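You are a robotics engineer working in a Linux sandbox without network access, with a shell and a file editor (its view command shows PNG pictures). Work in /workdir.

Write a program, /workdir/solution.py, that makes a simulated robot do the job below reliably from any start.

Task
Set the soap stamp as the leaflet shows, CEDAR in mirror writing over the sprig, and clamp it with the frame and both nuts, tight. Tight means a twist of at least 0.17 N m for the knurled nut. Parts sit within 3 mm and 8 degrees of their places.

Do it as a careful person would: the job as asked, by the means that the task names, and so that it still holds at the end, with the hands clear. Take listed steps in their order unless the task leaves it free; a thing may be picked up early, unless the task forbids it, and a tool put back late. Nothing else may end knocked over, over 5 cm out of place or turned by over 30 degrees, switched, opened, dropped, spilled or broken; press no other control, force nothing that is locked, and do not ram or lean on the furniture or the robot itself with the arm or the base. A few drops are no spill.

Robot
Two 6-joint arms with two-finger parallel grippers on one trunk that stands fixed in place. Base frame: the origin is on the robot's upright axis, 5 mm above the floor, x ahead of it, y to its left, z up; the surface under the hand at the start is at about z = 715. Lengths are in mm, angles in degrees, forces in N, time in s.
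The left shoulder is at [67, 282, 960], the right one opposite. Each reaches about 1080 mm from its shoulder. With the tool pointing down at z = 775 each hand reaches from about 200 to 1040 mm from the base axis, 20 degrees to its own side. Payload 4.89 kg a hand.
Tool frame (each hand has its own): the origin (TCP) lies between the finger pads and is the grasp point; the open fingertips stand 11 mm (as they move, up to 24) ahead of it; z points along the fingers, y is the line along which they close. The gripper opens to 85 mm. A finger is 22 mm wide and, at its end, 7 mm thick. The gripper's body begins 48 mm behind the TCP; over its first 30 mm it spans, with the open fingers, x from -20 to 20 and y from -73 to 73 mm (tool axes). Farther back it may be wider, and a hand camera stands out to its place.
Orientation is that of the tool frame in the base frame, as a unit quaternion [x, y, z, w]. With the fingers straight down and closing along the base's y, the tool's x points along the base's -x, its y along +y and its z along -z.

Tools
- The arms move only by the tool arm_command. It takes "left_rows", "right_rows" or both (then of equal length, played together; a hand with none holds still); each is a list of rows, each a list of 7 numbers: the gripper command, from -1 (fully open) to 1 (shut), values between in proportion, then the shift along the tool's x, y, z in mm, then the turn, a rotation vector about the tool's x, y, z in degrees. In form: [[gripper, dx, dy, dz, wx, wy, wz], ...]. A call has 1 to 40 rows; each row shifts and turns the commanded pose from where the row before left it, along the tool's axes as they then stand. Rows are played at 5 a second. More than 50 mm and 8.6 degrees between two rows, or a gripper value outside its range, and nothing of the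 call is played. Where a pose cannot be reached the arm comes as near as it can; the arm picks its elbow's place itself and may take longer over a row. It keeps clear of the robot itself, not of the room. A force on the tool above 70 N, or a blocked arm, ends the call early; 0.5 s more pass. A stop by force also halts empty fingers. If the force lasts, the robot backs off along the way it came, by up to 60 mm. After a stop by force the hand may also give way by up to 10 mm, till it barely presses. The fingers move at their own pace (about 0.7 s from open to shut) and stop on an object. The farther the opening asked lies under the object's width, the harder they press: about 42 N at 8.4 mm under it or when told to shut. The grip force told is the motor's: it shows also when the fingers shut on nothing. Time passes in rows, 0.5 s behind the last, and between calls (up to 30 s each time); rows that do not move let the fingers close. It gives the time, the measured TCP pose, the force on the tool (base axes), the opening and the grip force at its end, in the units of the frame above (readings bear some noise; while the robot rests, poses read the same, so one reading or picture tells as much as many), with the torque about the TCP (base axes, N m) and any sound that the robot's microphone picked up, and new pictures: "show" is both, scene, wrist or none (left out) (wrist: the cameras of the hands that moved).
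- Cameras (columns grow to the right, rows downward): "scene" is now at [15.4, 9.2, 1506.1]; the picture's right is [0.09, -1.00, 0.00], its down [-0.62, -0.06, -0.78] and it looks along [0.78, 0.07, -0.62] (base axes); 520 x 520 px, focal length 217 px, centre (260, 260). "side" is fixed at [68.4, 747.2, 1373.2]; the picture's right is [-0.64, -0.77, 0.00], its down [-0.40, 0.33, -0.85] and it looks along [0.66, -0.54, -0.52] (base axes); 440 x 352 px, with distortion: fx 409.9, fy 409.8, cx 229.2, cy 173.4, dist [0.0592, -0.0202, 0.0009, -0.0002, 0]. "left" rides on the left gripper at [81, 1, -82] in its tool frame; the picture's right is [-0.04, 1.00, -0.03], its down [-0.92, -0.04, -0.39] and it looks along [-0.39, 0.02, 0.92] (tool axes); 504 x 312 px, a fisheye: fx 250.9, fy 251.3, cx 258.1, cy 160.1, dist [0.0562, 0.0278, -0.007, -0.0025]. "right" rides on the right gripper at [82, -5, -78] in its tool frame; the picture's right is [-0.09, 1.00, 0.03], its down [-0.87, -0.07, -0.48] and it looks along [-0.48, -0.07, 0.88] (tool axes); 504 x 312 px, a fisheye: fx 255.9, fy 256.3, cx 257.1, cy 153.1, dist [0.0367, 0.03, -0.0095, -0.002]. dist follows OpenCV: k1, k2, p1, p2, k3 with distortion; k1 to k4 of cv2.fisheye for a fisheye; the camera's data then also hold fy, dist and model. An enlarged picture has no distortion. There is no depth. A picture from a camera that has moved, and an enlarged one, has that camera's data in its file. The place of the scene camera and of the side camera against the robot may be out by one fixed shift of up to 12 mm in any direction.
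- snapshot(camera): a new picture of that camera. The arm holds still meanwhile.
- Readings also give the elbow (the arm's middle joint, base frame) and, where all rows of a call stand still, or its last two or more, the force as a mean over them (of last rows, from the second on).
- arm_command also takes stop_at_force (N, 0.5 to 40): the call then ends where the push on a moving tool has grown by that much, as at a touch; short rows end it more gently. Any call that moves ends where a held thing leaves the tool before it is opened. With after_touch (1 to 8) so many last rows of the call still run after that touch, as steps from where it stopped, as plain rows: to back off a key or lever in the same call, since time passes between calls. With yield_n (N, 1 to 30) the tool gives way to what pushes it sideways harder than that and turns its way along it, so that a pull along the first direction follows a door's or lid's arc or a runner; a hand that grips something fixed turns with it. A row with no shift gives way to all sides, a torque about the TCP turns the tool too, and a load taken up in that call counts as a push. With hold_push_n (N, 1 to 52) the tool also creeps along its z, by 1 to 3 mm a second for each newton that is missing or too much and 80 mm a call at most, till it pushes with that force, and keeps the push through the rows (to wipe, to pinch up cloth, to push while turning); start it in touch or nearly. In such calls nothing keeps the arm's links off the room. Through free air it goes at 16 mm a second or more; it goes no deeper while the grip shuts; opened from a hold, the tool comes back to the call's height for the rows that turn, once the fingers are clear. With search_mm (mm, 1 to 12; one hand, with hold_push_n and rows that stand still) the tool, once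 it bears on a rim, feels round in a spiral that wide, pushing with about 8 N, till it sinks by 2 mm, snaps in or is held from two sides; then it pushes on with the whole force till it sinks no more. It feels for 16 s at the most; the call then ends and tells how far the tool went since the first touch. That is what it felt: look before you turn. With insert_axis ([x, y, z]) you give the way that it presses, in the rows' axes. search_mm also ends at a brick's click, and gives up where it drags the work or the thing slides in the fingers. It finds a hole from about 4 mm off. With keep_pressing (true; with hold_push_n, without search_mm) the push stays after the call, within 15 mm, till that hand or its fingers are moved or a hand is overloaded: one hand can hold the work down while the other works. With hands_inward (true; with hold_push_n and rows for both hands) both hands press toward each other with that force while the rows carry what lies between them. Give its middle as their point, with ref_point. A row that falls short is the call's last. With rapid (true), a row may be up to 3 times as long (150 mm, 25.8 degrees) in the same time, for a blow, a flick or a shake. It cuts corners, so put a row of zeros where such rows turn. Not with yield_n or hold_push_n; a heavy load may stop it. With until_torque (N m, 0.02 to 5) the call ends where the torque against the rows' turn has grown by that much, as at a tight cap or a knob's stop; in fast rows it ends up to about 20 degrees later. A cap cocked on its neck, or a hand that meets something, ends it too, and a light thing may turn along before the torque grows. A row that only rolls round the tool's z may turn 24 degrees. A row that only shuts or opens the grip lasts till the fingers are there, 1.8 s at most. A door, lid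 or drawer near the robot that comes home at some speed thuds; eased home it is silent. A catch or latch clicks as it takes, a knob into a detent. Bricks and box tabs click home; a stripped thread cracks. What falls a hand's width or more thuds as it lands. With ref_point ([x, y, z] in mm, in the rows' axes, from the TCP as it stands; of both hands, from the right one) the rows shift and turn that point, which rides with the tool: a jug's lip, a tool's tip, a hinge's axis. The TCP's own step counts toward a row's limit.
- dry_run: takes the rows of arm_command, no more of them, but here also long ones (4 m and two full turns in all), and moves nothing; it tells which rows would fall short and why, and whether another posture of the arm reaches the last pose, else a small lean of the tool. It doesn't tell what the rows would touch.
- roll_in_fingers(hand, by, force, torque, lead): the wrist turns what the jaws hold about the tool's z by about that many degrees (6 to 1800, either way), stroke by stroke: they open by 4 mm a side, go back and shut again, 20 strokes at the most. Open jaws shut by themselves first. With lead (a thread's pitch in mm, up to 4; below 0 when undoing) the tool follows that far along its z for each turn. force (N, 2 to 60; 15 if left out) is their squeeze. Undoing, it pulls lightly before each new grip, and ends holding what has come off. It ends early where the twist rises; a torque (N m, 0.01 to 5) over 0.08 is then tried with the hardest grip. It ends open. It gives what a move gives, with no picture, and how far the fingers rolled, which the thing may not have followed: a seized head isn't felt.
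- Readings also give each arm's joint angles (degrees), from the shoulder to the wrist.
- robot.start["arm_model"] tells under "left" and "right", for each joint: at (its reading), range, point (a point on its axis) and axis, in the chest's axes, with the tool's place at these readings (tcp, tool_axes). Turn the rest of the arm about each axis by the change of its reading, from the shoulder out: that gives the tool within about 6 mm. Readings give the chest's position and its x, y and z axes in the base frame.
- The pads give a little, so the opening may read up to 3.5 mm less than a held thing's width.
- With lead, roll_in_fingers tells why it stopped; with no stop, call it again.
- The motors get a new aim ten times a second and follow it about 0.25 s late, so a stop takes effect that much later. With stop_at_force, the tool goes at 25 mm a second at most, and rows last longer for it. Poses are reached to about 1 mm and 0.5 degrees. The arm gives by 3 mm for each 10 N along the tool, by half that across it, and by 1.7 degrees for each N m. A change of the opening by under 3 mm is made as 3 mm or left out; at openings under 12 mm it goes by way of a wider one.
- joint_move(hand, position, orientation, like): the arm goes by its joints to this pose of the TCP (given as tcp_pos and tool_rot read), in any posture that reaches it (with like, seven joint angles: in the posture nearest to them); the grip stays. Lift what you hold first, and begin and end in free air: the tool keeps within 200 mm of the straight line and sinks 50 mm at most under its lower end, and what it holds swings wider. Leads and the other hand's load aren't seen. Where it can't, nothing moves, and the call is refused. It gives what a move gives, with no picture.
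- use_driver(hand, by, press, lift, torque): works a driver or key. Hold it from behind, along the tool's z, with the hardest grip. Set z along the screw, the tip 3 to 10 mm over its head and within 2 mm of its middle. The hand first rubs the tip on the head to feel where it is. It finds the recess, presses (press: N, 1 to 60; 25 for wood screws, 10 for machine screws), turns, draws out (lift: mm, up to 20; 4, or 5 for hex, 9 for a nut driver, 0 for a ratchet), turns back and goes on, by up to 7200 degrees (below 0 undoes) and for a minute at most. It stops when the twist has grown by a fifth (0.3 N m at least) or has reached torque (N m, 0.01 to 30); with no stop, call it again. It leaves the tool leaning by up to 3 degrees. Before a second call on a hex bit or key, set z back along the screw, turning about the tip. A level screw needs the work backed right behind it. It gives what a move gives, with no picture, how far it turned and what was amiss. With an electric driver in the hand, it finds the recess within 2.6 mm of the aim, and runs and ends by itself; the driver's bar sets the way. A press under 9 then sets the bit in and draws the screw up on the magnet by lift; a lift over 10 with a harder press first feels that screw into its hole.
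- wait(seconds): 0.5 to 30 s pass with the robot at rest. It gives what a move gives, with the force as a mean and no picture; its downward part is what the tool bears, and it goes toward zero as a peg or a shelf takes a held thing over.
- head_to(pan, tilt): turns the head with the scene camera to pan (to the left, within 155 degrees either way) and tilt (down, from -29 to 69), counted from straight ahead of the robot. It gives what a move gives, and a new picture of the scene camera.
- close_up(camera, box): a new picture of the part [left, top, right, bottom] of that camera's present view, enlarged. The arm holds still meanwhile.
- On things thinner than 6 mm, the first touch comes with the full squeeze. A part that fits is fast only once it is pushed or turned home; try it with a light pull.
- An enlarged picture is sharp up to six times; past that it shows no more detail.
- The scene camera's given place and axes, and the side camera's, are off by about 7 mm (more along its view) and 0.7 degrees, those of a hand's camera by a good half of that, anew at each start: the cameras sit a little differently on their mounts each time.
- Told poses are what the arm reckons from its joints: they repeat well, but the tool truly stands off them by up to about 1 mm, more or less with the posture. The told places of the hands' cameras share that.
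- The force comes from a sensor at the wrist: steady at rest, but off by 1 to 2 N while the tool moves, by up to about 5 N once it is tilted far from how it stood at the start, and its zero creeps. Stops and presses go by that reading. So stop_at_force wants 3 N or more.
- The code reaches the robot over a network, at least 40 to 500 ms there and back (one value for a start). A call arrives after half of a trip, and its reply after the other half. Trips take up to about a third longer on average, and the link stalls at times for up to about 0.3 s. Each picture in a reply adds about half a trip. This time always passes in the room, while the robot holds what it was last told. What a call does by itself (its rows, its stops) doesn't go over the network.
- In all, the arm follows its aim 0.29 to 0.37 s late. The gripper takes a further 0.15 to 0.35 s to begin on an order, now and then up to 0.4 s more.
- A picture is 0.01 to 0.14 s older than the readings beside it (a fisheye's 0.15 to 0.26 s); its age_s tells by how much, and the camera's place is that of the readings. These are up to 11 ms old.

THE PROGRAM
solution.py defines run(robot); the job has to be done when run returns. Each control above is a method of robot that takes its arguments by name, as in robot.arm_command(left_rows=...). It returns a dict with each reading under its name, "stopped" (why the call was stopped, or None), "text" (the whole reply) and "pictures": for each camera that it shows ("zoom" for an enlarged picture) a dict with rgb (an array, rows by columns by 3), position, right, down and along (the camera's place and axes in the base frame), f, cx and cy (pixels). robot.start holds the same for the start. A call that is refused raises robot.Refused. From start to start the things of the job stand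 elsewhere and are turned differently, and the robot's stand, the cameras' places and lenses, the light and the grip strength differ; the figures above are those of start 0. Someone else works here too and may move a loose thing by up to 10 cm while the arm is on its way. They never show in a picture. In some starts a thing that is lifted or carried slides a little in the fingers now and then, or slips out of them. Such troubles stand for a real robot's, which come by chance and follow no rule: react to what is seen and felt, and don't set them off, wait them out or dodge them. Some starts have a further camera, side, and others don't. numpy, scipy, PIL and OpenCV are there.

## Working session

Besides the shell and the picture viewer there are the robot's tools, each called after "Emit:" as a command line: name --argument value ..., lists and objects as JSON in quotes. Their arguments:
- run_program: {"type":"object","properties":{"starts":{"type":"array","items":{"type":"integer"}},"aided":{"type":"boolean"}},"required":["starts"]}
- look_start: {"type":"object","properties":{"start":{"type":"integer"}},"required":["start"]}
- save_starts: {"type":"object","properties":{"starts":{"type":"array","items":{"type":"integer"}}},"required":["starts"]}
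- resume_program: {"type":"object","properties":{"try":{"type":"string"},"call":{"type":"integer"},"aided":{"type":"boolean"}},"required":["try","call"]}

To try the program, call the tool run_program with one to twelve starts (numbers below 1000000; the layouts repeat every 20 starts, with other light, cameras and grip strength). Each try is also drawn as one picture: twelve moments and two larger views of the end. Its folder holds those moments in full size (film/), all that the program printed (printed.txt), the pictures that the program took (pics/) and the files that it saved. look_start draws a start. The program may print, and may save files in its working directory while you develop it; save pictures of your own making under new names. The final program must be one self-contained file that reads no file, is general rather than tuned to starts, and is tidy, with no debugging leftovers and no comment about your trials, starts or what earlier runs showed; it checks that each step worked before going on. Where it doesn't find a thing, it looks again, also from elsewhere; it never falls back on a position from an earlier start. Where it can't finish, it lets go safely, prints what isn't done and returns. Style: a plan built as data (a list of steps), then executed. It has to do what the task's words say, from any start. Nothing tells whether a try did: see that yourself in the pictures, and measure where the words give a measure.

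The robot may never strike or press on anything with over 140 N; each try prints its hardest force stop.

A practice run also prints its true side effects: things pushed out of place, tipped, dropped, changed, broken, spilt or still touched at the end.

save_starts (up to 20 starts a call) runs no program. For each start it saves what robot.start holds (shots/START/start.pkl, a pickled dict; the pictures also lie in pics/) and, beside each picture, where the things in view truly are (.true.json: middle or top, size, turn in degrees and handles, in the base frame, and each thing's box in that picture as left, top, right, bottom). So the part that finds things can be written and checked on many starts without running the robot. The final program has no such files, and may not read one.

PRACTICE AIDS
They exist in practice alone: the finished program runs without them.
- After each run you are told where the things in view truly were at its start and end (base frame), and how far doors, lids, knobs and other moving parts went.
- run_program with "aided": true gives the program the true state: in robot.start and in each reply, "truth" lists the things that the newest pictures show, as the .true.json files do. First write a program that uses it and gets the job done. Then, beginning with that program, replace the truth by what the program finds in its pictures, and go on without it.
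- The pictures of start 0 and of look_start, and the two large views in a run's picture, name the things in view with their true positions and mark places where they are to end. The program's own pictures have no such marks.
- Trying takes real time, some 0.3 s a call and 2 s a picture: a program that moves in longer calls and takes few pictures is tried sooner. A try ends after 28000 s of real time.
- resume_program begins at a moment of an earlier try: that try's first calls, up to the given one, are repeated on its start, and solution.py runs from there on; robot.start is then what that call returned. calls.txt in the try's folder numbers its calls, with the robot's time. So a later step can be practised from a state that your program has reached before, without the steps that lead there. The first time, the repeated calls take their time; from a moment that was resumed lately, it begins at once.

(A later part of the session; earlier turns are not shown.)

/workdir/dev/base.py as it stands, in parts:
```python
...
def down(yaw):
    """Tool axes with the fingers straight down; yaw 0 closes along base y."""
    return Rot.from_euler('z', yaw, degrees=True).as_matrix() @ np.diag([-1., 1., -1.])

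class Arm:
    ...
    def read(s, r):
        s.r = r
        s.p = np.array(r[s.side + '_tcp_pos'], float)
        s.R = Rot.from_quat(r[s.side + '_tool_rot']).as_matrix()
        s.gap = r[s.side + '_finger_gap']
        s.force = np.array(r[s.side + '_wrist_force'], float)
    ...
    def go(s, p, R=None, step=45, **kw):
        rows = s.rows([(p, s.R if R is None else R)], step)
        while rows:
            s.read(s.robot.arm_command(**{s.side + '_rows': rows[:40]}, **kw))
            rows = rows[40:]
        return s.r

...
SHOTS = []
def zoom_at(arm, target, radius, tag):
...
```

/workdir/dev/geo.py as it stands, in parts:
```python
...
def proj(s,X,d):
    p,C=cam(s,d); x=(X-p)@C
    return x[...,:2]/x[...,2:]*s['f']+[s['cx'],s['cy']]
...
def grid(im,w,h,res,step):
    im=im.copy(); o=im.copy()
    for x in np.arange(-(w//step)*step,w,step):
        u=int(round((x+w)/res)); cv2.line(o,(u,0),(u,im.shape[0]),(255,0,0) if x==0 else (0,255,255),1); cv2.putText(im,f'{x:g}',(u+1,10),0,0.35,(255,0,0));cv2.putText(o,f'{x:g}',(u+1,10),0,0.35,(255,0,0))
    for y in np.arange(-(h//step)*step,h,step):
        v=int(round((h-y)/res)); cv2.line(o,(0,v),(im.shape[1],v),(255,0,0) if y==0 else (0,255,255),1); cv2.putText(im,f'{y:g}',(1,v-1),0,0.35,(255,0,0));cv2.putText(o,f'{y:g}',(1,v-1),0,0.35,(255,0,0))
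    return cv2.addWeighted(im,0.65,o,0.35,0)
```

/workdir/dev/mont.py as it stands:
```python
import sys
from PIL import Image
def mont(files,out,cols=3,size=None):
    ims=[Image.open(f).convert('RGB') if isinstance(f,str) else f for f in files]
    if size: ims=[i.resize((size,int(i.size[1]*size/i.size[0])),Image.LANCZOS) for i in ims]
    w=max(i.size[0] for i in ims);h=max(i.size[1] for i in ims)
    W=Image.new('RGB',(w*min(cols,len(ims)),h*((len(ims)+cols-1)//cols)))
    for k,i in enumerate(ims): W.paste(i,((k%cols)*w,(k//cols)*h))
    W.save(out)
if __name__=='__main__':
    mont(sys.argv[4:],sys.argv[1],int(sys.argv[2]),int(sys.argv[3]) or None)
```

View /workdir/pics/m.png

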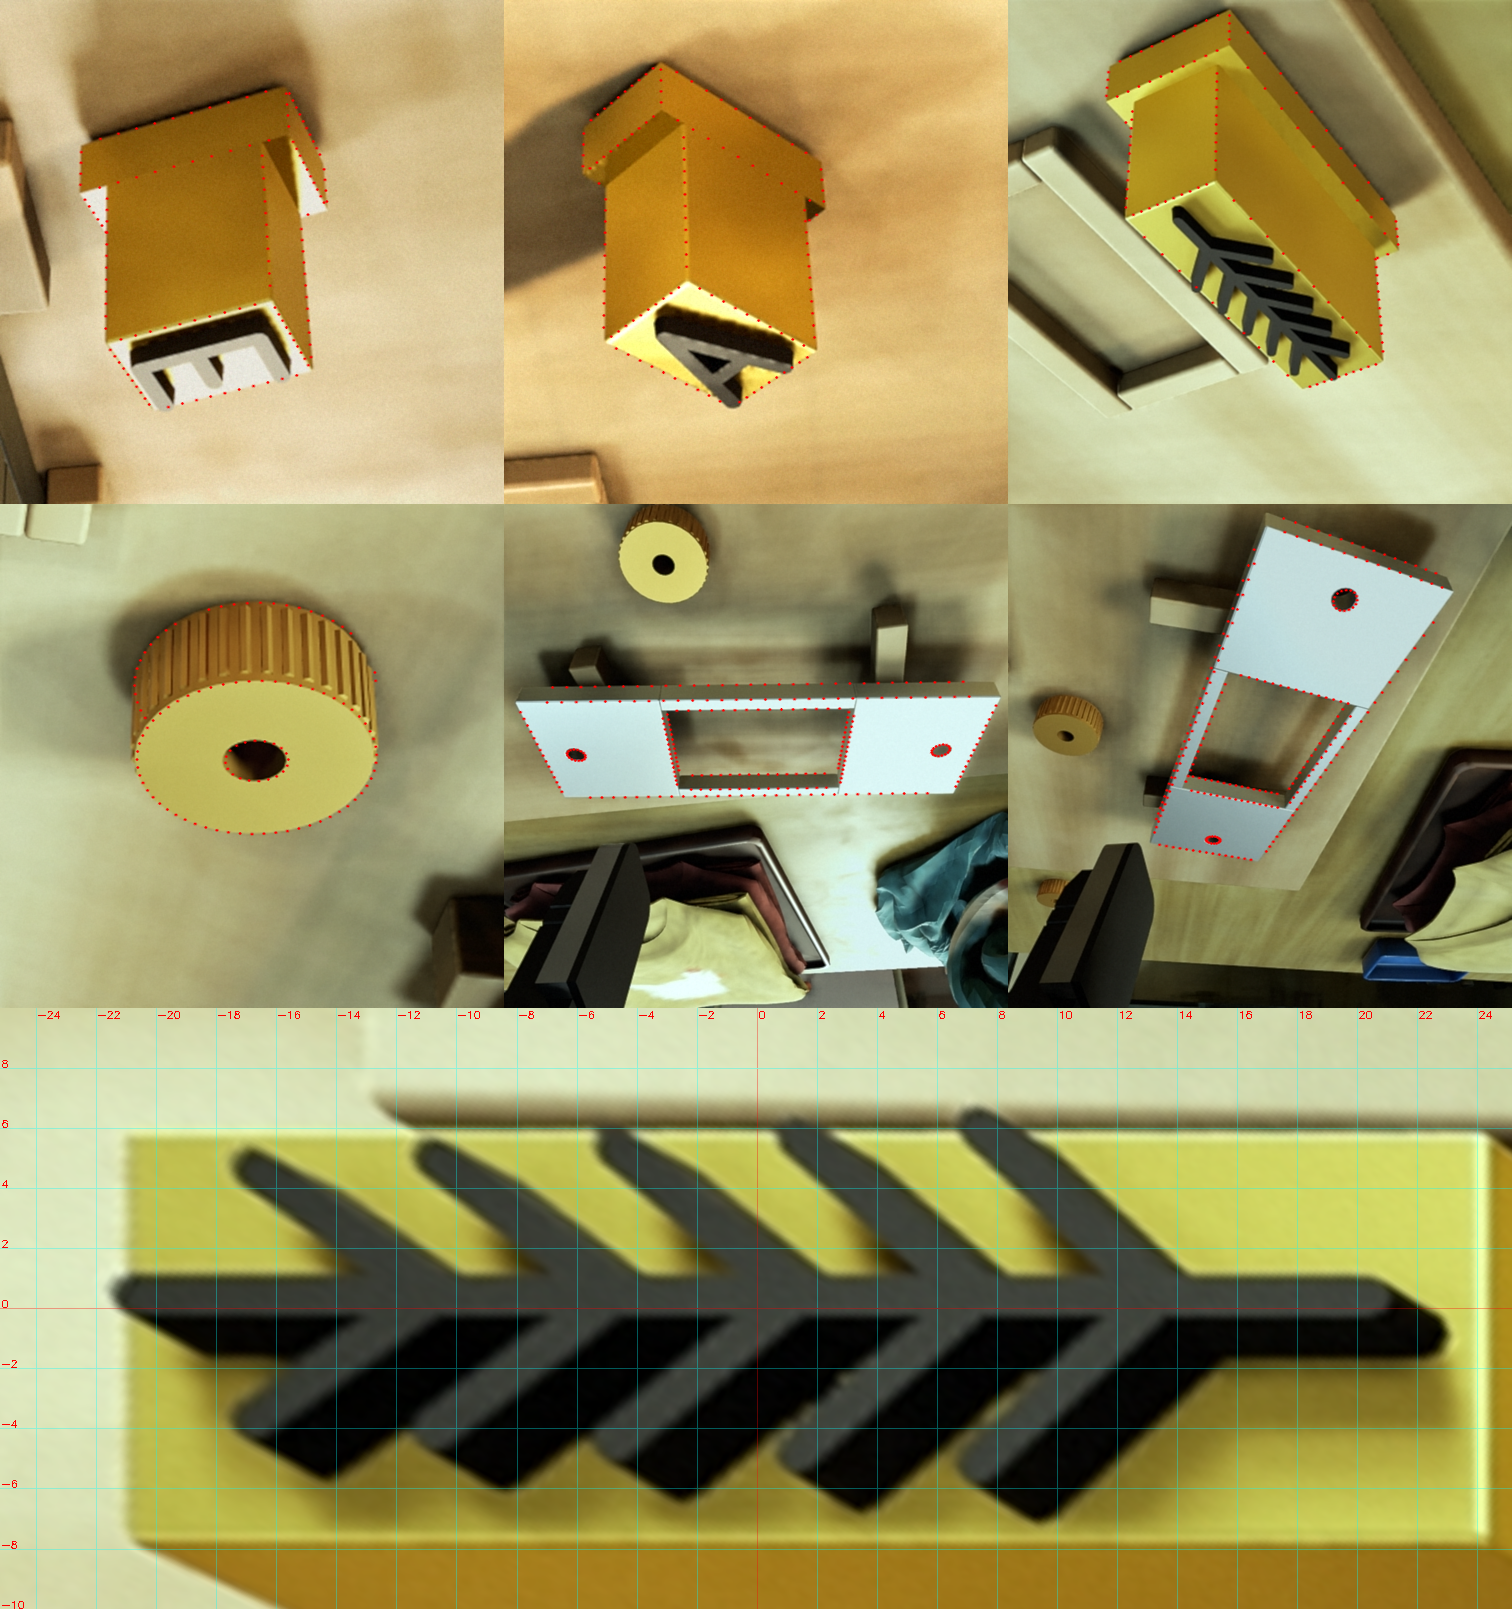

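```bash
cd /workdir && cat dev/base.py > solution.py; cat >> solution.py <<'EOF'

def run(robot):
    L, R = Arm(robot, 'left'), Arm(robot, 'right')
    def say(tag, a, r=None):
        if r: a.read(r)
        print(tag, a.r['time_s'], a.p, a.r[a.side + '_tool_rot'], a.force, a.gap, a.r['stopped'])
    R.go([500, -150, 760], down(0)); say('go', R)
    for i in range(2): say('wait', R, robot.wait(seconds=0.5))
    for i in range(2): say('zero', R, robot.arm_command(right_rows=[[-1, 0, 0, 0, 0, 0, 0]]))
    for i in range(4): say('0.2', R, robot.arm_command(right_rows=[[-1, 0.2, 0.2, 0, 0, 0, 0]]))
    for i in range(3): R.go([500, -150, 760], down(0)); say('go', R)
    for gap in (85, 70, 57, 44, 25, 18, 12, 0):
        R.grip = 1 - gap / 42.5
        R.go([500, -150, 744], down(0))
        say('wait', R, robot.wait(seconds=0.5))
        R.go([500, -150, 720], down(0), step=1, stop_at_force=4); say(f'touch {gap}', R)
        say('wait', R, robot.wait(seconds=0.5))
    print(R.r['text'])
    R.go([500, -150, 770], down(0))
    R.go([500, -150, 720], down(0), step=5, stop_at_force=4); say(f'touch fast', R); print(R.r['text'])
    R.grip = 1 - 30 / 42.5
    R.go([500, -150, 850], down(0))
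    Q = down(-90) @ Rot.from_euler('y', -65, degrees=True).as_matrix()
    L.go([500, 120, 980], Q)
    zoom_at(L, [500, -150, 910], 130, 'hand')
    R.go([500, -150, 850], down(90))
    zoom_at(L, [500, -150, 910], 130, 'hand')
    R.grip = -1
    R.go([500, -150, 850], down(90))
    robot.wait(seconds=0.5)
    zoom_at(L, [500, -150, 910], 130, 'hand')
    for gap in (85, 50, 18):
        R.grip = 1 - gap / 42.5
        R.go([500, -150, 850], down(90))
        R.read(robot.wait(seconds=0.5))
        zoom_at(R, [500, -150, 835], 60, 'own')
    pickle.dump(SHOTS, open('shots.pkl', 'wb'))
EOF
```

```text
(no output)
```

Emit:
run_program --starts '[0]' --aided true

```text
start 0: the program ran to its end; ended at 105 s after 63 calls; force stops 0; side effects: none; picture: runs/005_start0/film.png
truly, at the start (base frame, mm): letter block middle [739.0, 313.0, 743.0], turned -144.0 degrees; letter block middle [631.0, 196.0, 743.0], turned -161.0 degrees; letter block middle [734.0, 468.0, 743.0], turned -46.0 degrees; letter block middle [623.0, 418.0, 743.0], turned 136.0 degrees; letter block middle [779.0, 285.0, 743.0], turned -27.0 degrees; sprig block middle [596.0, -144.0, 743.0], turned -85.0 degrees; clamp frame middle [753.0, -158.0, 743.0], turned 85.0 degrees; knurled nut middle [678.0, -178.0, 732.0], turned 179.0 degrees; knurled nut middle [662.0, -370.0, 721.0], turned 157.0 degrees; type holder middle [678.0, 82.0, 746.0], turned -86.0 degrees; type board middle [678.0, 82.0, 727.0], turned -86.0 degrees; stamp leaflet middle [894.0, 453.0, 848.0], turned -86.0 degrees; cedar block middle [869.0, 199.0, 725.0], turned 113.0 degrees
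truly, at the end (base frame, mm): letter block middle [739.0, 313.0, 743.0], turned -144.0 degrees; letter block middle [631.0, 196.0, 743.0], turned -161.0 degrees; letter block middle [734.0, 468.0, 743.0], turned -46.0 degrees; letter block middle [623.0, 418.0, 743.0], turned 136.0 degrees; letter block middle [779.0, 285.0, 743.0], turned -27.0 degrees; sprig block middle [596.0, -144.0, 743.0], turned -85.0 degrees; clamp frame middle [753.0, -158.0, 743.0], turned 85.0 degrees; knurled nut middle [678.0, -178.0, 732.0], turned 179.0 degrees; knurled nut middle [662.0, -370.0, 721.0], turned 157.0 degrees; type holder middle [678.0, 82.0, 746.0], turned -86.0 degrees; type board middle [678.0, 82.0, 727.0], turned -86.0 degrees
truly, parts that move: brown carton back wall turns from 90 (shut) to 0 (open) degrees: 178 at the start, 178 to 178 on the way, 178 at the end
s on the row's line, as far along as the tool got
wait 69.0 [ 500.3 -150.2  739.5] [0.0, 1.0, 0.0, 0.0] [ 0.3 -0.1  1. ] 12.5 None
wait 72.2 [ 500.  -149.4  743.9] [0.0, 1.0, 0.0, 0.0] [ 0.4  0.4 -0.2] 0.0 None
touch 0 74.6 [ 500.2 -149.5  739.1] [0.0, 1.0, 0.0, 0.0] [ 0.5 -0.1  0.8] 0.0 stopped in row 7 (right hand): the force on the tool changed by as much as was asked; the commanded pose now lies on the row's line, as far along as the tool got
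wait 76.0 [ 500.2 -149.5  739.1] [0.0, 1.0, 0.0, 0.0] [ 0.8 -0.1  0.3] 0.0 None
time_s: 76.0
left_tcp_pos: [569.1, 312.2, 991.0]
left_tool_rot: [0.0, 1.0, 0.0, 0.0]
left_wrist_force: [0.4, -0.3, 0.0]
left_mean force: [0.35, 0.06, 0.04]
left_moment: [0.03, 0.06, -0.01]
left_finger_gap: 85.1
left_finger_force: 0.1
left_joint angles: [-3.0, 5.5, 0.0, 107.0, 112.5, 90.0, -2.9]
left_elbow: [101.0, 414.9, 1383.1]
right_tcp_pos: [500.2, -149.5, 739.1]
right_tool_rot: [0.0, 1.0, 0.0, 0.0]
right_wrist_force: [0.8, -0.1, 0.3]
right_mean force: [0.69, -0.18, 0.36]
right_moment: [0.02, 0.1, 0.0]
right_finger_gap: 0.0
right_finger_force: 33.1
right_joint angles: [16.6, 30.3, 0.0, 121.6, 151.9, 90.0, 16.6]
right_elbow: [263.0, -351.9, 1327.0]
chest position: [-0.0, 0.0, 960.0]
chest axes: [[1.0, 0.0, 0.0], [0.0, 1.0, 0.0], [0.0, 0.0, 1.0]]
head pan, tilt: [5.2, 38.4]
touch fast 79.9 [ 500.3 -150.2  739.2] [0.0, 1.0, 0.0, 0.0] [0.4 0.4 1.7] 0.0 stopped in row 9 (right hand): the force on the tool changed by as much as was asked; the commanded pose now lies on the row's line, as far along as the tool got
time_s: 79.9
left_tcp_pos: [569.1, 312.3, 990.9]
left_tool_rot: [-0.001, 1.0, 0.0, 0.0]
left_wrist_force: [0.5, 0.3, 0.0]
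left_moment: [-0.06, 0.08, 0.01]
left_finger_gap: 85.1
left_finger_force: 0.0
left_joint angles: [-3.0, 5.5, 0.0, 107.0, 112.5, 90.0, -2.9]
left_elbow: [101.0, 414.9, 1383.1]
right_tcp_pos: [500.3, -150.2, 739.2]
right_tool_rot: [0.0, 1.0, 0.0, 0.0]
right_wrist_force: [0.4, 0.4, 1.7]
right_moment: [-0.03, 0.05, 0.03]
right_finger_gap: 0.0
right_finger_force: 33.6
right_joint angles: [16.5, 30.2, 0.0, 121.7, 151.9, 90.0, 16.5]
right_elbow: [263.0, -353.2, 1327.1]
right joints allow a turn about the tool's z of: [150.0, -190.0]
chest position: [-0.0, 0.0, 960.0]
chest axes: [[1.0, 0.0, 0.0], [0.0, 1.0, 0.0], [0.0, 0.0, 1.0]]
head pan, tilt: [5.2, 38.4]
stopped in row 9 (right hand): the force on the tool changed by as much as was asked; the commanded pose now lies on the row's line, as far along as the tool got
```

```bash
cd /workdir && grep -v "^left\|^chest\|^head\|elbow\|joint" runs/005_start0/printed.txt; cat > /tmp/m3.py <<'EOF'
import sys; sys.path.insert(0,'/workdir/dev')
from measure import *
S=pickle.load(open('runs/005_start0/shots.pkl','rb')); x=pickle.load(open('/tmp/x.pkl','rb'))
he={sd:np.array([x[sd[0]+'c'+str(i)] for i in range(6)]) for sd in('left','right')}
o=[]
for s in S[:3]:
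    u,v=np.meshgrid(np.arange(-126,126,.5),np.arange(126,-126,-.5))
    uv=proj(s,np.array([500,-150,950])+u[...,None]*[1,0,0]+v[...,None]*[0,0,1],he['left']).astype(np.float32)
    im=cv2.remap((255*(s['rgb']/255)**.5).astype(np.uint8),uv[...,0],uv[...,1],cv2.INTER_CUBIC)
    o.append(Image.fromarray(grid(im,126,126,.5,20)))
for s in S[3:]:
    im=s['rgb'].copy(); g=s['gap']; tip=11+np.sqrt(57**2-(g/2-6)**2)-43.8
    for a in(-1,1):
        for b in(-1,1):
            for th in (0,7):
                for z in(tip,tip-37):
                    u=proj(s,s['tcp']+s['R']@[11*a,b*(g/2+th),z],he['right']); cv2.circle(im,tuple(u.round().astype(int)),2,(255,0,0),-1)
    o.append(Image.fromarray(im))
mont(o,'pics/m.png',3)
EOF
python3 /tmp/m3.py
```

```text
go 1.8 [ 499.5 -149.9  759.9] [0.0, 1.0, 0.0, 0.0] [1.  0.  0.4] 85.1 None
wait 3.2 [ 499.7 -150.   760.3] [0.0, 1.0, 0.0, 0.0] [ 0.9 -0.3  0.3] 85.1 None
wait 4.6 [ 499.7 -150.   760.2] [0.0, 1.0, 0.0, 0.0] [1.  0.1 0.4] 85.1 None
zero 5.8 [ 499.7 -150.   760.2] [0.0, 1.0, 0.0, 0.0] [ 1.1 -0.1  0.3] 85.1 None
zero 7.0 [ 499.7 -150.   760.2] [0.0, 1.0, 0.0, 0.0] [0.8 0.1 0.3] 85.1 None
0.2 8.2 [ 499.7 -150.   760.2] [0.0, 1.0, 0.0, 0.0] [0.7 0.  0.3] 85.1 None
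0.2 9.4 [ 499.7 -148.9  760.3] [0.0, 1.0, 0.0, 0.0] [ 0.6 -0.3  0.1] 85.1 None
0.2 10.6 [ 499.6 -148.9  760.2] [0.0, 1.0, 0.0, 0.0] [ 0.8  0.1 -0.1] 85.1 None
0.2 11.8 [ 499.6 -148.9  760.2] [0.0, 1.0, 0.0, 0.0] [ 1.  -0.3 -0.1] 85.1 None
go 13.0 [ 499.8 -150.3  760.5] [0.0, 1.0, 0.0, 0.0] [0.6 0.1 0. ] 85.1 None
go 14.2 [ 499.6 -150.   759.6] [0.0, 1.0, 0.0, 0.0] [0.2 0.4 0.3] 85.1 None
go 15.4 [ 499.6 -150.   759.6] [0.0, 1.0, 0.0, 0.0] [0.2 0.2 0.2] 85.1 None
wait 17.9 [ 499.8 -150.1  744.3] [0.0, 1.0, 0.0, 0.0] [0.3 0.1 0.5] 85.1 None
touch 85 23.2 [ 500.7 -149.8  726.1] [0.0, 1.0, 0.0, 0.0] [0.5 0.  0.6] 85.1 stopped in row 21 (right hand): the force on the tool changed by as much as was asked; the commanded pose now lies on the row's line, as far along as the tool got
wait 24.6 [ 500.6 -149.8  726.1] [0.0, 1.0, 0.0, 0.0] [ 0.3 -0.2  0.4] 85.1 None
wait 27.9 [ 500.  -149.7  743.7] [0.0, 1.0, 0.0, 0.0] [0.4 0.4 0. ] 70.4 None
touch 70 31.8 [ 499.9 -149.6  731.3] [0.0, 1.0, 0.0, 0.0] [0.5 0.2 0.3] 70.4 stopped in row 15 (right hand): the force on the tool changed by as much as was asked; the commanded pose now lies on the row's line, as far along as the tool got
wait 33.1 [ 499.9 -149.6  731.3] [0.0, 1.0, 0.0, 0.0] [0.2 0.2 0.1] 70.4 None
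wait 36.4 [ 500.  -150.9  744.1] [0.0, 1.0, 0.0, 0.0] [ 0.3 -0.1 -0.4] 57.3 None
touch 57 39.6 [ 500.2 -150.9  734.9] [0.0, 1.0, 0.0, 0.0] [0.3 0.5 1. ] 57.3 stopped in row 12 (right hand): the force on the tool changed by as much as was asked; the commanded pose now lies on the row's line, as far along as the tool got
wait 41.1 [ 500.2 -150.9  734.9] [0.0, 1.0, 0.0, 0.0] [0.7 0.3 0.5] 57.3 None
wait 44.2 [ 500.1 -149.7  744. ] [0.0, 1.0, 0.0, 0.0] [ 0.2  0.5 -0.4] 44.5 None
touch 44 46.9 [ 500.1 -149.6  737.2] [0.0, 1.0, 0.0, 0.0] [0.6 0.  0.2] 44.5 stopped in row 9 (right hand): the force on the tool changed by as much as was asked; the commanded pose now lies on the row's line, as far along as the tool got
wait 48.3 [ 500.1 -149.6  737.2] [0.0, 1.0, 0.0, 0.0] [0.2 0.2 0. ] 44.5 None
wait 51.5 [ 500.1 -149.6  743.5] [0.0, 1.0, 0.0, 0.0] [ 0.5  0.1 -0.5] 25.3 None
touch 25 54.0 [ 500.2 -149.4  739.4] [0.0, 1.0, 0.0, 0.0] [ 0.1 -0.2  0.4] 25.3 stopped in row 8 (right hand): the force on the tool changed by as much as was asked; the commanded pose now lies on the row's line, as far along as the tool got
wait 55.4 [ 500.2 -149.4  739.4] [0.0, 1.0, 0.0, 0.0] [0.3 0.1 0.2] 25.3 None
wait 58.7 [ 499.1 -150.6  743.2] [0.0, 1.0, 0.0, 0.0] [ 0.3  0.  -0.4] 18.2 None
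touch 18 60.9 [ 499.2 -150.6  739.5] [0.0, 1.0, 0.0, 0.0] [ 0.6 -0.1  0.1] 18.2 stopped in row 6 (right hand): the force on the tool changed by as much as was asked; the commanded pose now lies on the row's line, as far along as the tool got
wait 62.2 [ 499.2 -150.6  739.5] [0.0, 1.0, 0.0, 0.0] [0.6 0.  0.2] 18.2 None
wait 65.4 [ 500.3 -150.5  743.6] [0.0, 1.0, 0.0, 0.0] [-0.2  0.2 -0.3] 12.5 None
touch 12 67.6 [ 500.3 -150.2  739.5] [0.0, 1.0, 0.0, 0.0] [0.2 0.1 0.9] 12.5 stopped in row 6 (right hand): the force on the tool changed by as much as was asked; the commanded pose now lies on the row's line, as far along as the tool got
wait 69.0 [ 500.3 -150.2  739.5] [0.0, 1.0, 0.0, 0.0] [ 0.3 -0.1  1. ] 12.5 None
wait 72.2 [ 500.  -149.4  743.9] [0.0, 1.0, 0.0, 0.0] [ 0.4  0.4 -0.2] 0.0 None
touch 0 74.6 [ 500.2 -149.5  739.1] [0.0, 1.0, 0.0, 0.0] [ 0.5 -0.1  0.8] 0.0 stopped in row 7 (right hand): the force on the tool changed by as much as was asked; the commanded pose now lies on the row's line, as far along as the tool got
wait 76.0 [ 500.2 -149.5  739.1] [0.0, 1.0, 0.0, 0.0] [ 0.8 -0.1  0.3] 0.0 None
time_s: 76.0
right_tcp_pos: [500.2, -149.5, 739.1]
right_tool_rot: [0.0, 1.0, 0.0, 0.0]
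right_wrist_force: [0.8, -0.1, 0.3]
right_mean force: [0.69, -0.18, 0.36]
right_moment: [0.02, 0.1, 0.0]
right_finger_gap: 0.0
right_finger_force: 33.1
touch fast 79.9 [ 500.3 -150.2  739.2] [0.0, 1.0, 0.0, 0.0] [0.4 0.4 1.7] 0.0 stopped in row 9 (right hand): the force on the tool changed by as much as was asked; the commanded pose now lies on the row's line, as far along as the tool got
time_s: 79.9
right_tcp_pos: [500.3, -150.2, 739.2]
right_tool_rot: [0.0, 1.0, 0.0, 0.0]
right_wrist_force: [0.4, 0.4, 1.7]
right_moment: [-0.03, 0.05, 0.03]
right_finger_gap: 0.0
right_finger_force: 33.6
stopped in row 9 (right hand): the force on the tool changed by as much as was asked; the commanded pose now lies on the row's line, as far along as the tool got
```

View /workdir/pics/m.png

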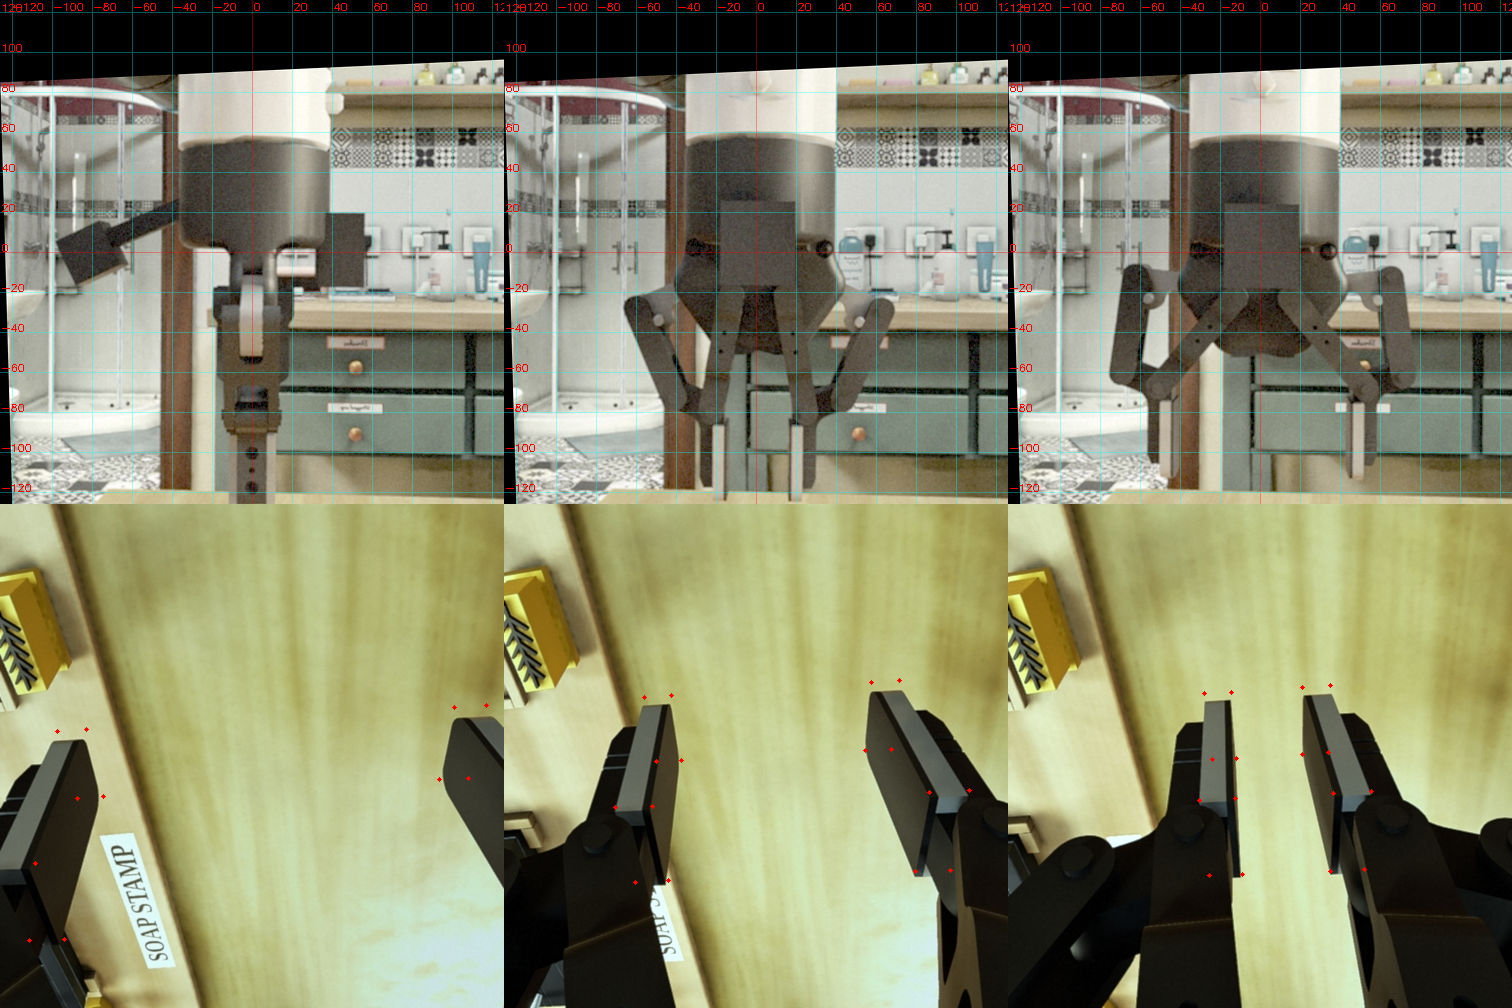

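```bash
cd /workdir && cat dev/base.py > solution.py; cat >> solution.py <<'EOF'

def run(robot):
    R = Arm(robot, 'right')
    cmd = R.p.copy()
    log = []
    def go(p, n=1, **kw):
        nonlocal cmd
        p = np.array(p, float)
        n = max(n, int(np.ceil(np.linalg.norm(p - cmd) / 40)))
        d = (p - cmd) * [-1, 1, -1] / n
        R.read(robot.arm_command(right_rows=[[-1, *map(float, d), 0, 0, 0]] * n, **kw))
        cmd = p
        return (R.p - cmd).round(1).tolist()
    P = np.array([760, -20, 860.])
    print(go(P))
    for ax in range(3):
        e = np.eye(3)[ax]
        print('steps', ax, [go(P + e * 0.25 * k) for k in [*range(1, 11), *range(9, -1, -1)]])
    for d in ([0, 0, 20], [0, 20, 0], [0, -20, 0], [20, 0, 0], [-20, 0, 0], [0, 3, 0], [0, -3, 0]):
        o = []
        for n in (1, 1, 5, 5):
            go(P + d); o.append(go(P, n))
        R.read(robot.wait(seconds=1))
        print('from', d, o, (R.p - cmd).round(1))
    print('down', [go(P - [0, 0, 3 * k]) for k in range(15)])
    print('down', [go(P - [0, 0, 3 * k], stop_at_force=6) for k in range(15)])
EOF
```

```text
(no output)
```

Emit:
run_program --starts '[0,21]' --aided true

```text
start 0: the program ran to its end; ended at 208 s after 154 calls; force stops 0; side effects: none; picture: runs/006_start0/film.png
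truly, at the start (base frame, mm): letter block middle [739.0, 313.0, 743.0], turned -144.0 degrees; letter block middle [631.0, 196.0, 743.0], turned -161.0 degrees; letter block middle [734.0, 468.0, 743.0], turned -46.0 degrees; letter block middle [623.0, 418.0, 743.0], turned 136.0 degrees; letter block middle [779.0, 285.0, 743.0], turned -27.0 degrees; sprig block middle [596.0, -144.0, 743.0], turned -85.0 degrees; clamp frame middle [753.0, -158.0, 743.0], turned 85.0 degrees; knurled nut middle [678.0, -178.0, 732.0], turned 179.0 degrees; knurled nut middle [662.0, -370.0, 721.0], turned 157.0 degrees; type holder middle [678.0, 82.0, 746.0], turned -86.0 degrees; type board middle [678.0, 82.0, 727.0], turned -86.0 degrees; stamp leaflet middle [894.0, 453.0, 848.0], turned -86.0 degrees; cedar block middle [869.0, 199.0, 725.0], turned 113.0 degrees
truly, at the end (base frame, mm): letter block middle [739.0, 313.0, 743.0], turned -144.0 degrees; letter block middle [631.0, 196.0, 743.0], turned -161.0 degrees; letter block middle [734.0, 468.0, 743.0], turned -46.0 degrees; letter block middle [623.0, 418.0, 743.0], turned 136.0 degrees; letter block middle [779.0, 285.0, 743.0], turned -27.0 degrees; sprig block middle [596.0, -144.0, 743.0], turned -85.0 degrees; clamp frame middle [753.0, -158.0, 743.0], turned 85.0 degrees; knurled nut middle [678.0, -178.0, 732.0], turned 179.0 degrees; knurled nut middle [662.0, -370.0, 721.0], turned 157.0 degrees; type holder middle [678.0, 82.0, 746.0], turned -86.0 degrees; type board middle [678.0, 82.0, 727.0], turned -86.0 degrees; teal t-shirt middle [936.0, 3.0, 748.0], its own corners (two of the hem, then the upper outer ends) [[1012.0, 17.0, 717.0], [954.0, -4.0, 717.0], [907.0, 92.0, 716.0], [1004.0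, -63.0, 716.0]], the middle of its top edge [854.0, 34.0, 722.0], 20% lying open; cedar block middle [869.0, 199.0, 725.0], turned 113.0 degrees; folded red t-shirt middle [987.0, -243.0, 730.0]; folded yellow t-shirt middle [994.0, -247.0, 750.0]; linen tray middle [987.0, -246.0, 721.0], turned 101.0 degrees
[-0.6, 0.8, -0.1]
steps 0 [[-1.0, 0.3, 0.1], [-1.2, 0.3, 0.1], [-0.4, 0.4, 0.0], [-0.6, 0.4, 0.1], [-0.9, 0.4, 0.1], [-1.1, 0.4, 0.1], [-1.4, 0.4, 0.1], [-0.7, 0.5, 0.2], [-1.0, 0.5, 0.3], [-1.2, 0.5, 0.3], [-1.0, 0.5, 0.3], [-0.7, 0.5, 0.3], [-0.5, 0.5, 0.3], [-0.9, 0.4, 0.3], [-0.6, 0.3, 0.2], [-0.4, 0.3, 0.2], [-0.1, 0.3, 0.2], [0.1, 0.3, 0.2], [-0.9, 0.4, 0.3], [-0.6, 0.4, 0.2]]
steps 1 [[-0.6, 0.1, 0.2], [-0.6, -0.1, 0.2], [-0.6, -0.4, 0.2], [-0.9, 0.2, 0.2], [-0.9, -0.1, 0.2], [-0.9, -0.3, 0.2], [-0.9, -0.6, 0.2], [-0.9, -0.8, 0.2], [-0.9, 0.1, 0.1], [-0.9, -0.1, 0.1], [-0.9, 0.1, 0.1], [-0.9, 0.4, 0.1], [-1.0, -0.6, 0.4], [-1.0, -0.3, 0.3], [-1.0, -0.1, 0.3], [-1.0, 0.2, 0.3], [-1.0, 0.4, 0.3], [-0.7, -0.1, 0.4], [-0.7, 0.1, 0.3], [-0.7, 0.4, 0.3]]
steps 2 [[-0.7, 0.4, 0.0], [-0.7, 0.4, -0.2], [-0.6, 0.2, 0.5], [-0.6, 0.2, 0.2], [-0.6, 0.2, -0.0], [-0.6, 0.2, -0.2], [-0.6, 0.2, -0.5], [-0.8, 0.2, 0.4], [-0.8, 0.2, 0.1], [-0.8, 0.2, -0.1], [-0.8, 0.2, 0.1], [-0.8, 0.2, 0.4], [-0.8, 0.2, 0.6], [-0.8, 0.3, -0.2], [-0.8, 0.3, 0.1], [-0.8, 0.3, 0.4], [-0.8, 0.3, 0.6], [-0.8, 0.3, 0.9], [-0.6, 0.3, -0.0], [-0.6, 0.2, 0.3]]
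from [0, 0, 20] [[-0.8, 0.4, 0.3], [-1.0, 0.5, 0.2], [-0.8, 0.5, -0.2], [-0.7, 0.7, 0.2]] [-0.7  0.7  0.5]
from [0, 20, 0] [[-0.5, 0.6, 0.7], [-0.2, 0.6, 0.5], [-0.3, 0.7, 0.3], [-0.5, 0.1, 0.1]] [-0.6  0.4  0.3]
from [0, -20, 0] [[-0.6, 0.0, -0.4], [-0.1, 0.1, -0.2], [-0.2, 0.0, 0.3], [-0.3, -0.1, 0.2]] [-0.2 -0.3  0.3]
from [20, 0, 0] [[-0.4, -0.7, 0.3], [-0.7, -0.5, 0.6], [-0.4, -0.2, 0.2], [-0.2, -0.3, -0.1]] [-0.1 -0.3 -0.3]
from [-20, 0, 0] [[-0.4, -0.2, 0.3], [-0.8, -0.2, 0.0], [-0.9, -0.2, -0.4], [-0.6, -0.3, -0.1]] [-0.6 -0.4  0. ]
from [0, 3, 0] [[0.4, -0.3, 0.1], [0.2, 0.0, 0.0], [0.2, 0.1, 0.1], [0.1, -0.4, 0.1]] [ 0.1 -0.3  0. ]
from [0, -3, 0] [[-0.2, -0.6, -0.3], [0.0, -0.6, -0.1], [-0.2, -0.3, 0.0], [-0.3, -0.4, 0.1]] [-0.3 -0.4  0.2]
down [[-0.3, -0.4, 0.2], [-0.3, -0.4, 0.1], [-0.1, -0.4, -0.1], [-0.2, -0.2, -0.3], [-0.2, -0.3, 0.0], [-0.4, -0.3, -0.2], [-0.2, -0.5, -0.2], [0.0, -0.2, 0.1], [0.0, -0.2, -0.2], [-0.1, -0.2, -0.3], [-0.1, 0.0, -0.4], [-0.3, -0.1, -0.5], [0.1, -0.2, -0.3], [-0.1, 0.0, -0.3], [-0.2, 0.1, 0.1]]
down [[-0.4, 0.0, -0.2], [-0.4, 0.0, -0.6], [-0.5, 0.2, 0.0], [-0.5, 0.2, -0.5], [-0.5, 0.2, 0.5], [-0.6, 0.2, 0.6], [-0.3, 0.4, 0.5], [-0.5, 0.2, 0.5], [-0.2, 0.1, 0.6], [-0.4, -0.7, 0.6], [-0.5, -0.7, 0.4], [-0.4, -0.9, 0.2], [-0.2, -0.6, 0.3], [-0.4, -0.6, 0.4], [-0.2, -0.4, 0.5]]

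start 21: the program ran to its end; ended at 163 s after 154 calls; force stops 0; side effects: none; picture: runs/006_start21/film.png
truly, at the start (base frame, mm): letter block middle [966.0, 279.0, 749.0], turned 153.0 degrees; letter block middle [858.0, 407.0, 749.0], turned -36.0 degrees; letter block middle [923.0, 392.0, 749.0], turned -71.0 degrees; letter block middle [776.0, 285.0, 749.0], turned -104.0 degrees; letter block middle [946.0, 326.0, 740.0], turned 22.0 degrees; sprig block middle [776.0, -231.0, 744.0], turned -34.0 degrees; clamp frame middle [936.0, -197.0, 749.0], turned -44.0 degrees; knurled nut middle [869.0, -318.0, 739.0], turned 64.0 degrees; knurled nut middle [813.0, -270.0, 739.0], turned 168.0 degrees
truly, at the end (base frame, mm): letter block middle [966.0, 279.0, 749.0], turned 153.0 degrees; letter block middle [858.0, 407.0, 749.0], turned -36.0 degrees; letter block middle [923.0, 392.0, 749.0], turned -71.0 degrees; letter block middle [776.0, 285.0, 749.0], turned -104.0 degrees; letter block middle [946.0, 326.0, 740.0], turned 22.0 degrees; sprig block middle [776.0, -231.0, 744.0], turned -34.0 degrees; clamp frame middle [936.0, -197.0, 749.0], turned -44.0 degrees; knurled nut middle [869.0, -318.0, 739.0], turned 64.0 degrees; knurled nut middle [813.0, -270.0, 739.0], turned 168.0 degrees; type holder middle [881.0, 46.0, 752.0], turned -83.0 degrees; type board middle [881.0, 46.0, 734.0], turned -83.0 degrees; cedar block middle [1070.0, 160.0, 733.0], turned 43.0 degrees; teal t-shirt middle [1142.0, -19.0, 754.0], its own corners (two of the hem, then the upper outer ends) [[1218.0, 0.0, 723.0], [1161.0, -24.0, 723.0], [1108.0, 69.0, 723.0], [1215.0, -80.0, 723.0]], the middle of its top edge [1059.0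, 8.0, 728.0], 20% lying open
[-0.5, 0.0, 0.6]
steps 0 [[0.2, 0.0, 0.4], [0.0, 0.0, 0.5], [-0.2, 0.0, 0.5], [-0.5, 0.0, 0.5], [-0.8, 0.0, 0.5], [-0.1, -0.1, 0.2], [-0.4, -0.1, 0.3], [-0.6, -0.1, 0.3], [-0.9, -0.1, 0.3], [-1.1, -0.1, 0.3], [-0.9, -0.1, 0.3], [-0.6, -0.1, 0.3], [-0.4, -0.1, 0.3], [-0.1, -0.1, 0.3], [0.1, -0.1, 0.3], [-0.4, -0.2, 0.5], [-0.2, -0.3, 0.4], [0.0, -0.3, 0.4], [0.2, -0.3, 0.4], [0.5, -0.3, 0.4]]
steps 1 [[0.5, -0.6, 0.4], [0.5, -0.7, 0.4], [0.5, -0.9, 0.4], [0.7, -0.3, 0.2], [0.7, -0.4, 0.3], [0.7, -0.8, 0.3], [0.7, -0.9, 0.3], [0.7, -1.3, 0.3], [0.7, -1.4, 0.3], [0.5, -0.7, 0.3], [0.6, -0.4, 0.4], [0.6, -0.2, 0.4], [0.5, -1.1, 0.1], [0.5, -0.7, 0.0], [0.5, -0.4, 0.0], [0.5, -0.2, 0.0], [0.5, 0.1, 0.1], [0.2, -0.7, 0.2], [0.2, -0.4, 0.1], [0.2, -0.1, 0.1]]
steps 2 [[0.2, -0.1, -0.0], [0.2, -0.1, -0.3], [0.2, -0.1, -0.6], [0.2, -0.1, -0.9], [0.3, -0.2, 0.0], [0.3, -0.2, -0.3], [0.3, -0.2, -0.5], [0.3, -0.2, -0.7], [0.3, -0.2, -1.0], [0.6, -0.1, -0.1], [0.6, -0.1, 0.0], [0.5, -0.1, 0.4], [0.6, 0.0, -0.5], [0.6, 0.0, -0.2], [0.6, 0.0, 0.0], [0.6, 0.0, 0.3], [0.6, 0.0, 0.5], [0.4, -0.1, -0.2], [0.4, -0.1, 0.1], [0.3, -0.1, 0.4]]
from [0, 0, 20] [[-0.4, 0.1, 0.1], [0.5, 0.0, 0.1], [0.3, 0.1, 0.1], [0.0, 0.4, 0.1]] [0.  0.4 0.3]
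from [0, 20, 0] [[-0.1, -0.2, 0.4], [-0.6, -0.3, 0.4], [-0.2, 0.0, 0.1], [-0.3, -0.2, 0.2]] [-0.3 -0.3  0. ]
from [0, -20, 0] [[0.0, -0.4, 0.4], [-0.2, -0.6, -0.6], [0.4, -0.4, 0.2], [-0.2, -0.6, -0.2]] [-0.1 -0.8  0. ]
from [20, 0, 0] [[0.3, 0.0, 0.2], [-0.2, -0.3, 0.1], [0.0, -0.3, 0.5], [-0.2, -0.7, -0.2]] [-0.2 -0.7 -0.4]
from [-20, 0, 0] [[0.0, -0.5, 0.3], [-0.2, -0.6, 0.2], [-0.5, -0.6, 0.2], [0.1, -0.5, -0.1]] [ 0.  -0.5  0.1]
from [0, 3, 0] [[-0.4, -0.5, 0.0], [0.0, -0.4, 0.2], [-0.3, -0.3, 0.3], [-0.1, 0.3, 0.2]] [-0.2  0.3  0.1]
from [0, -3, 0] [[-0.3, -0.2, 0.1], [0.7, -0.1, 0.0], [0.5, -0.1, 0.0], [0.3, -0.1, -0.1]] [ 0.3 -0.2  0. ]
down [[0.3, -0.2, 0.0], [0.6, -0.2, -0.2], [-0.3, -0.1, -0.4], [0.0, 0.1, -0.4], [-0.3, 0.1, 0.6], [-0.3, 0.0, 0.3], [-0.3, 0.1, 0.5], [-0.2, 0.0, 0.5], [-0.5, 0.1, 0.3], [-0.3, 0.0, 0.3], [-0.2, 0.0, 0.1], [-0.3, 0.1, 0.1], [-0.3, 0.1, 0.2], [0.0, -0.1, 0.3], [-0.3, 0.4, 0.1]]
down [[-0.1, -0.5, 0.4], [-0.1, -0.5, -0.4], [-0.2, -0.5, -0.4], [-0.2, -0.4, -0.2], [-0.1, -0.5, -0.2], [-0.3, -0.5, -0.4], [-0.1, -0.6, -0.4], [-0.3, -0.4, 0.5], [-0.2, -0.3, 0.4], [-0.1, -0.4, 0.4], [-0.1, -0.3, 0.3], [-0.1, -0.3, 0.4], [-0.2, -0.3, -0.2], [-0.2, -0.2, -0.3], [-0.1, -0.2, -0.1]]
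```

```bash
cd /workdir; head -5 runs/006_start0/printed.txt | tr -d ' '
```

```text
[-0.6,0.8,-0.1]
steps0[[-1.0,0.3,0.1],[-1.2,0.3,0.1],[-0.4,0.4,0.0],[-0.6,0.4,0.1],[-0.9,0.4,0.1],[-1.1,0.4,0.1],[-1.4,0.4,0.1],[-0.7,0.5,0.2],[-1.0,0.5,0.3],[-1.2,0.5,0.3],[-1.0,0.5,0.3],[-0.7,0.5,0.3],[-0.5,0.5,0.3],[-0.9,0.4,0.3],[-0.6,0.3,0.2],[-0.4,0.3,0.2],[-0.1,0.3,0.2],[0.1,0.3,0.2],[-0.9,0.4,0.3],[-0.6,0.4,0.2]]
steps1[[-0.6,0.1,0.2],[-0.6,-0.1,0.2],[-0.6,-0.4,0.2],[-0.9,0.2,0.2],[-0.9,-0.1,0.2],[-0.9,-0.3,0.2],[-0.9,-0.6,0.2],[-0.9,-0.8,0.2],[-0.9,0.1,0.1],[-0.9,-0.1,0.1],[-0.9,0.1,0.1],[-0.9,0.4,0.1],[-1.0,-0.6,0.4],[-1.0,-0.3,0.3],[-1.0,-0.1,0.3],[-1.0,0.2,0.3],[-1.0,0.4,0.3],[-0.7,-0.1,0.4],[-0.7,0.1,0.3],[-0.7,0.4,0.3]]
steps2[[-0.7,0.4,0.0],[-0.7,0.4,-0.2],[-0.6,0.2,0.5],[-0.6,0.2,0.2],[-0.6,0.2,-0.0],[-0.6,0.2,-0.2],[-0.6,0.2,-0.5],[-0.8,0.2,0.4],[-0.8,0.2,0.1],[-0.8,0.2,-0.1],[-0.8,0.2,0.1],[-0.8,0.2,0.4],[-0.8,0.2,0.6],[-0.8,0.3,-0.2],[-0.8,0.3,0.1],[-0.8,0.3,0.4],[-0.8,0.3,0.6],[-0.8,0.3,0.9],[-0.6,0.3,-0.0],[-0.6,0.2,0.3]]
from[0,0,20][[-0.8,0.4,0.3],[-1.0,0.5,0.2],[-0.8,0.5,-0.2],[-0.7,0.7,0.2]][-0.70.70.5]
```

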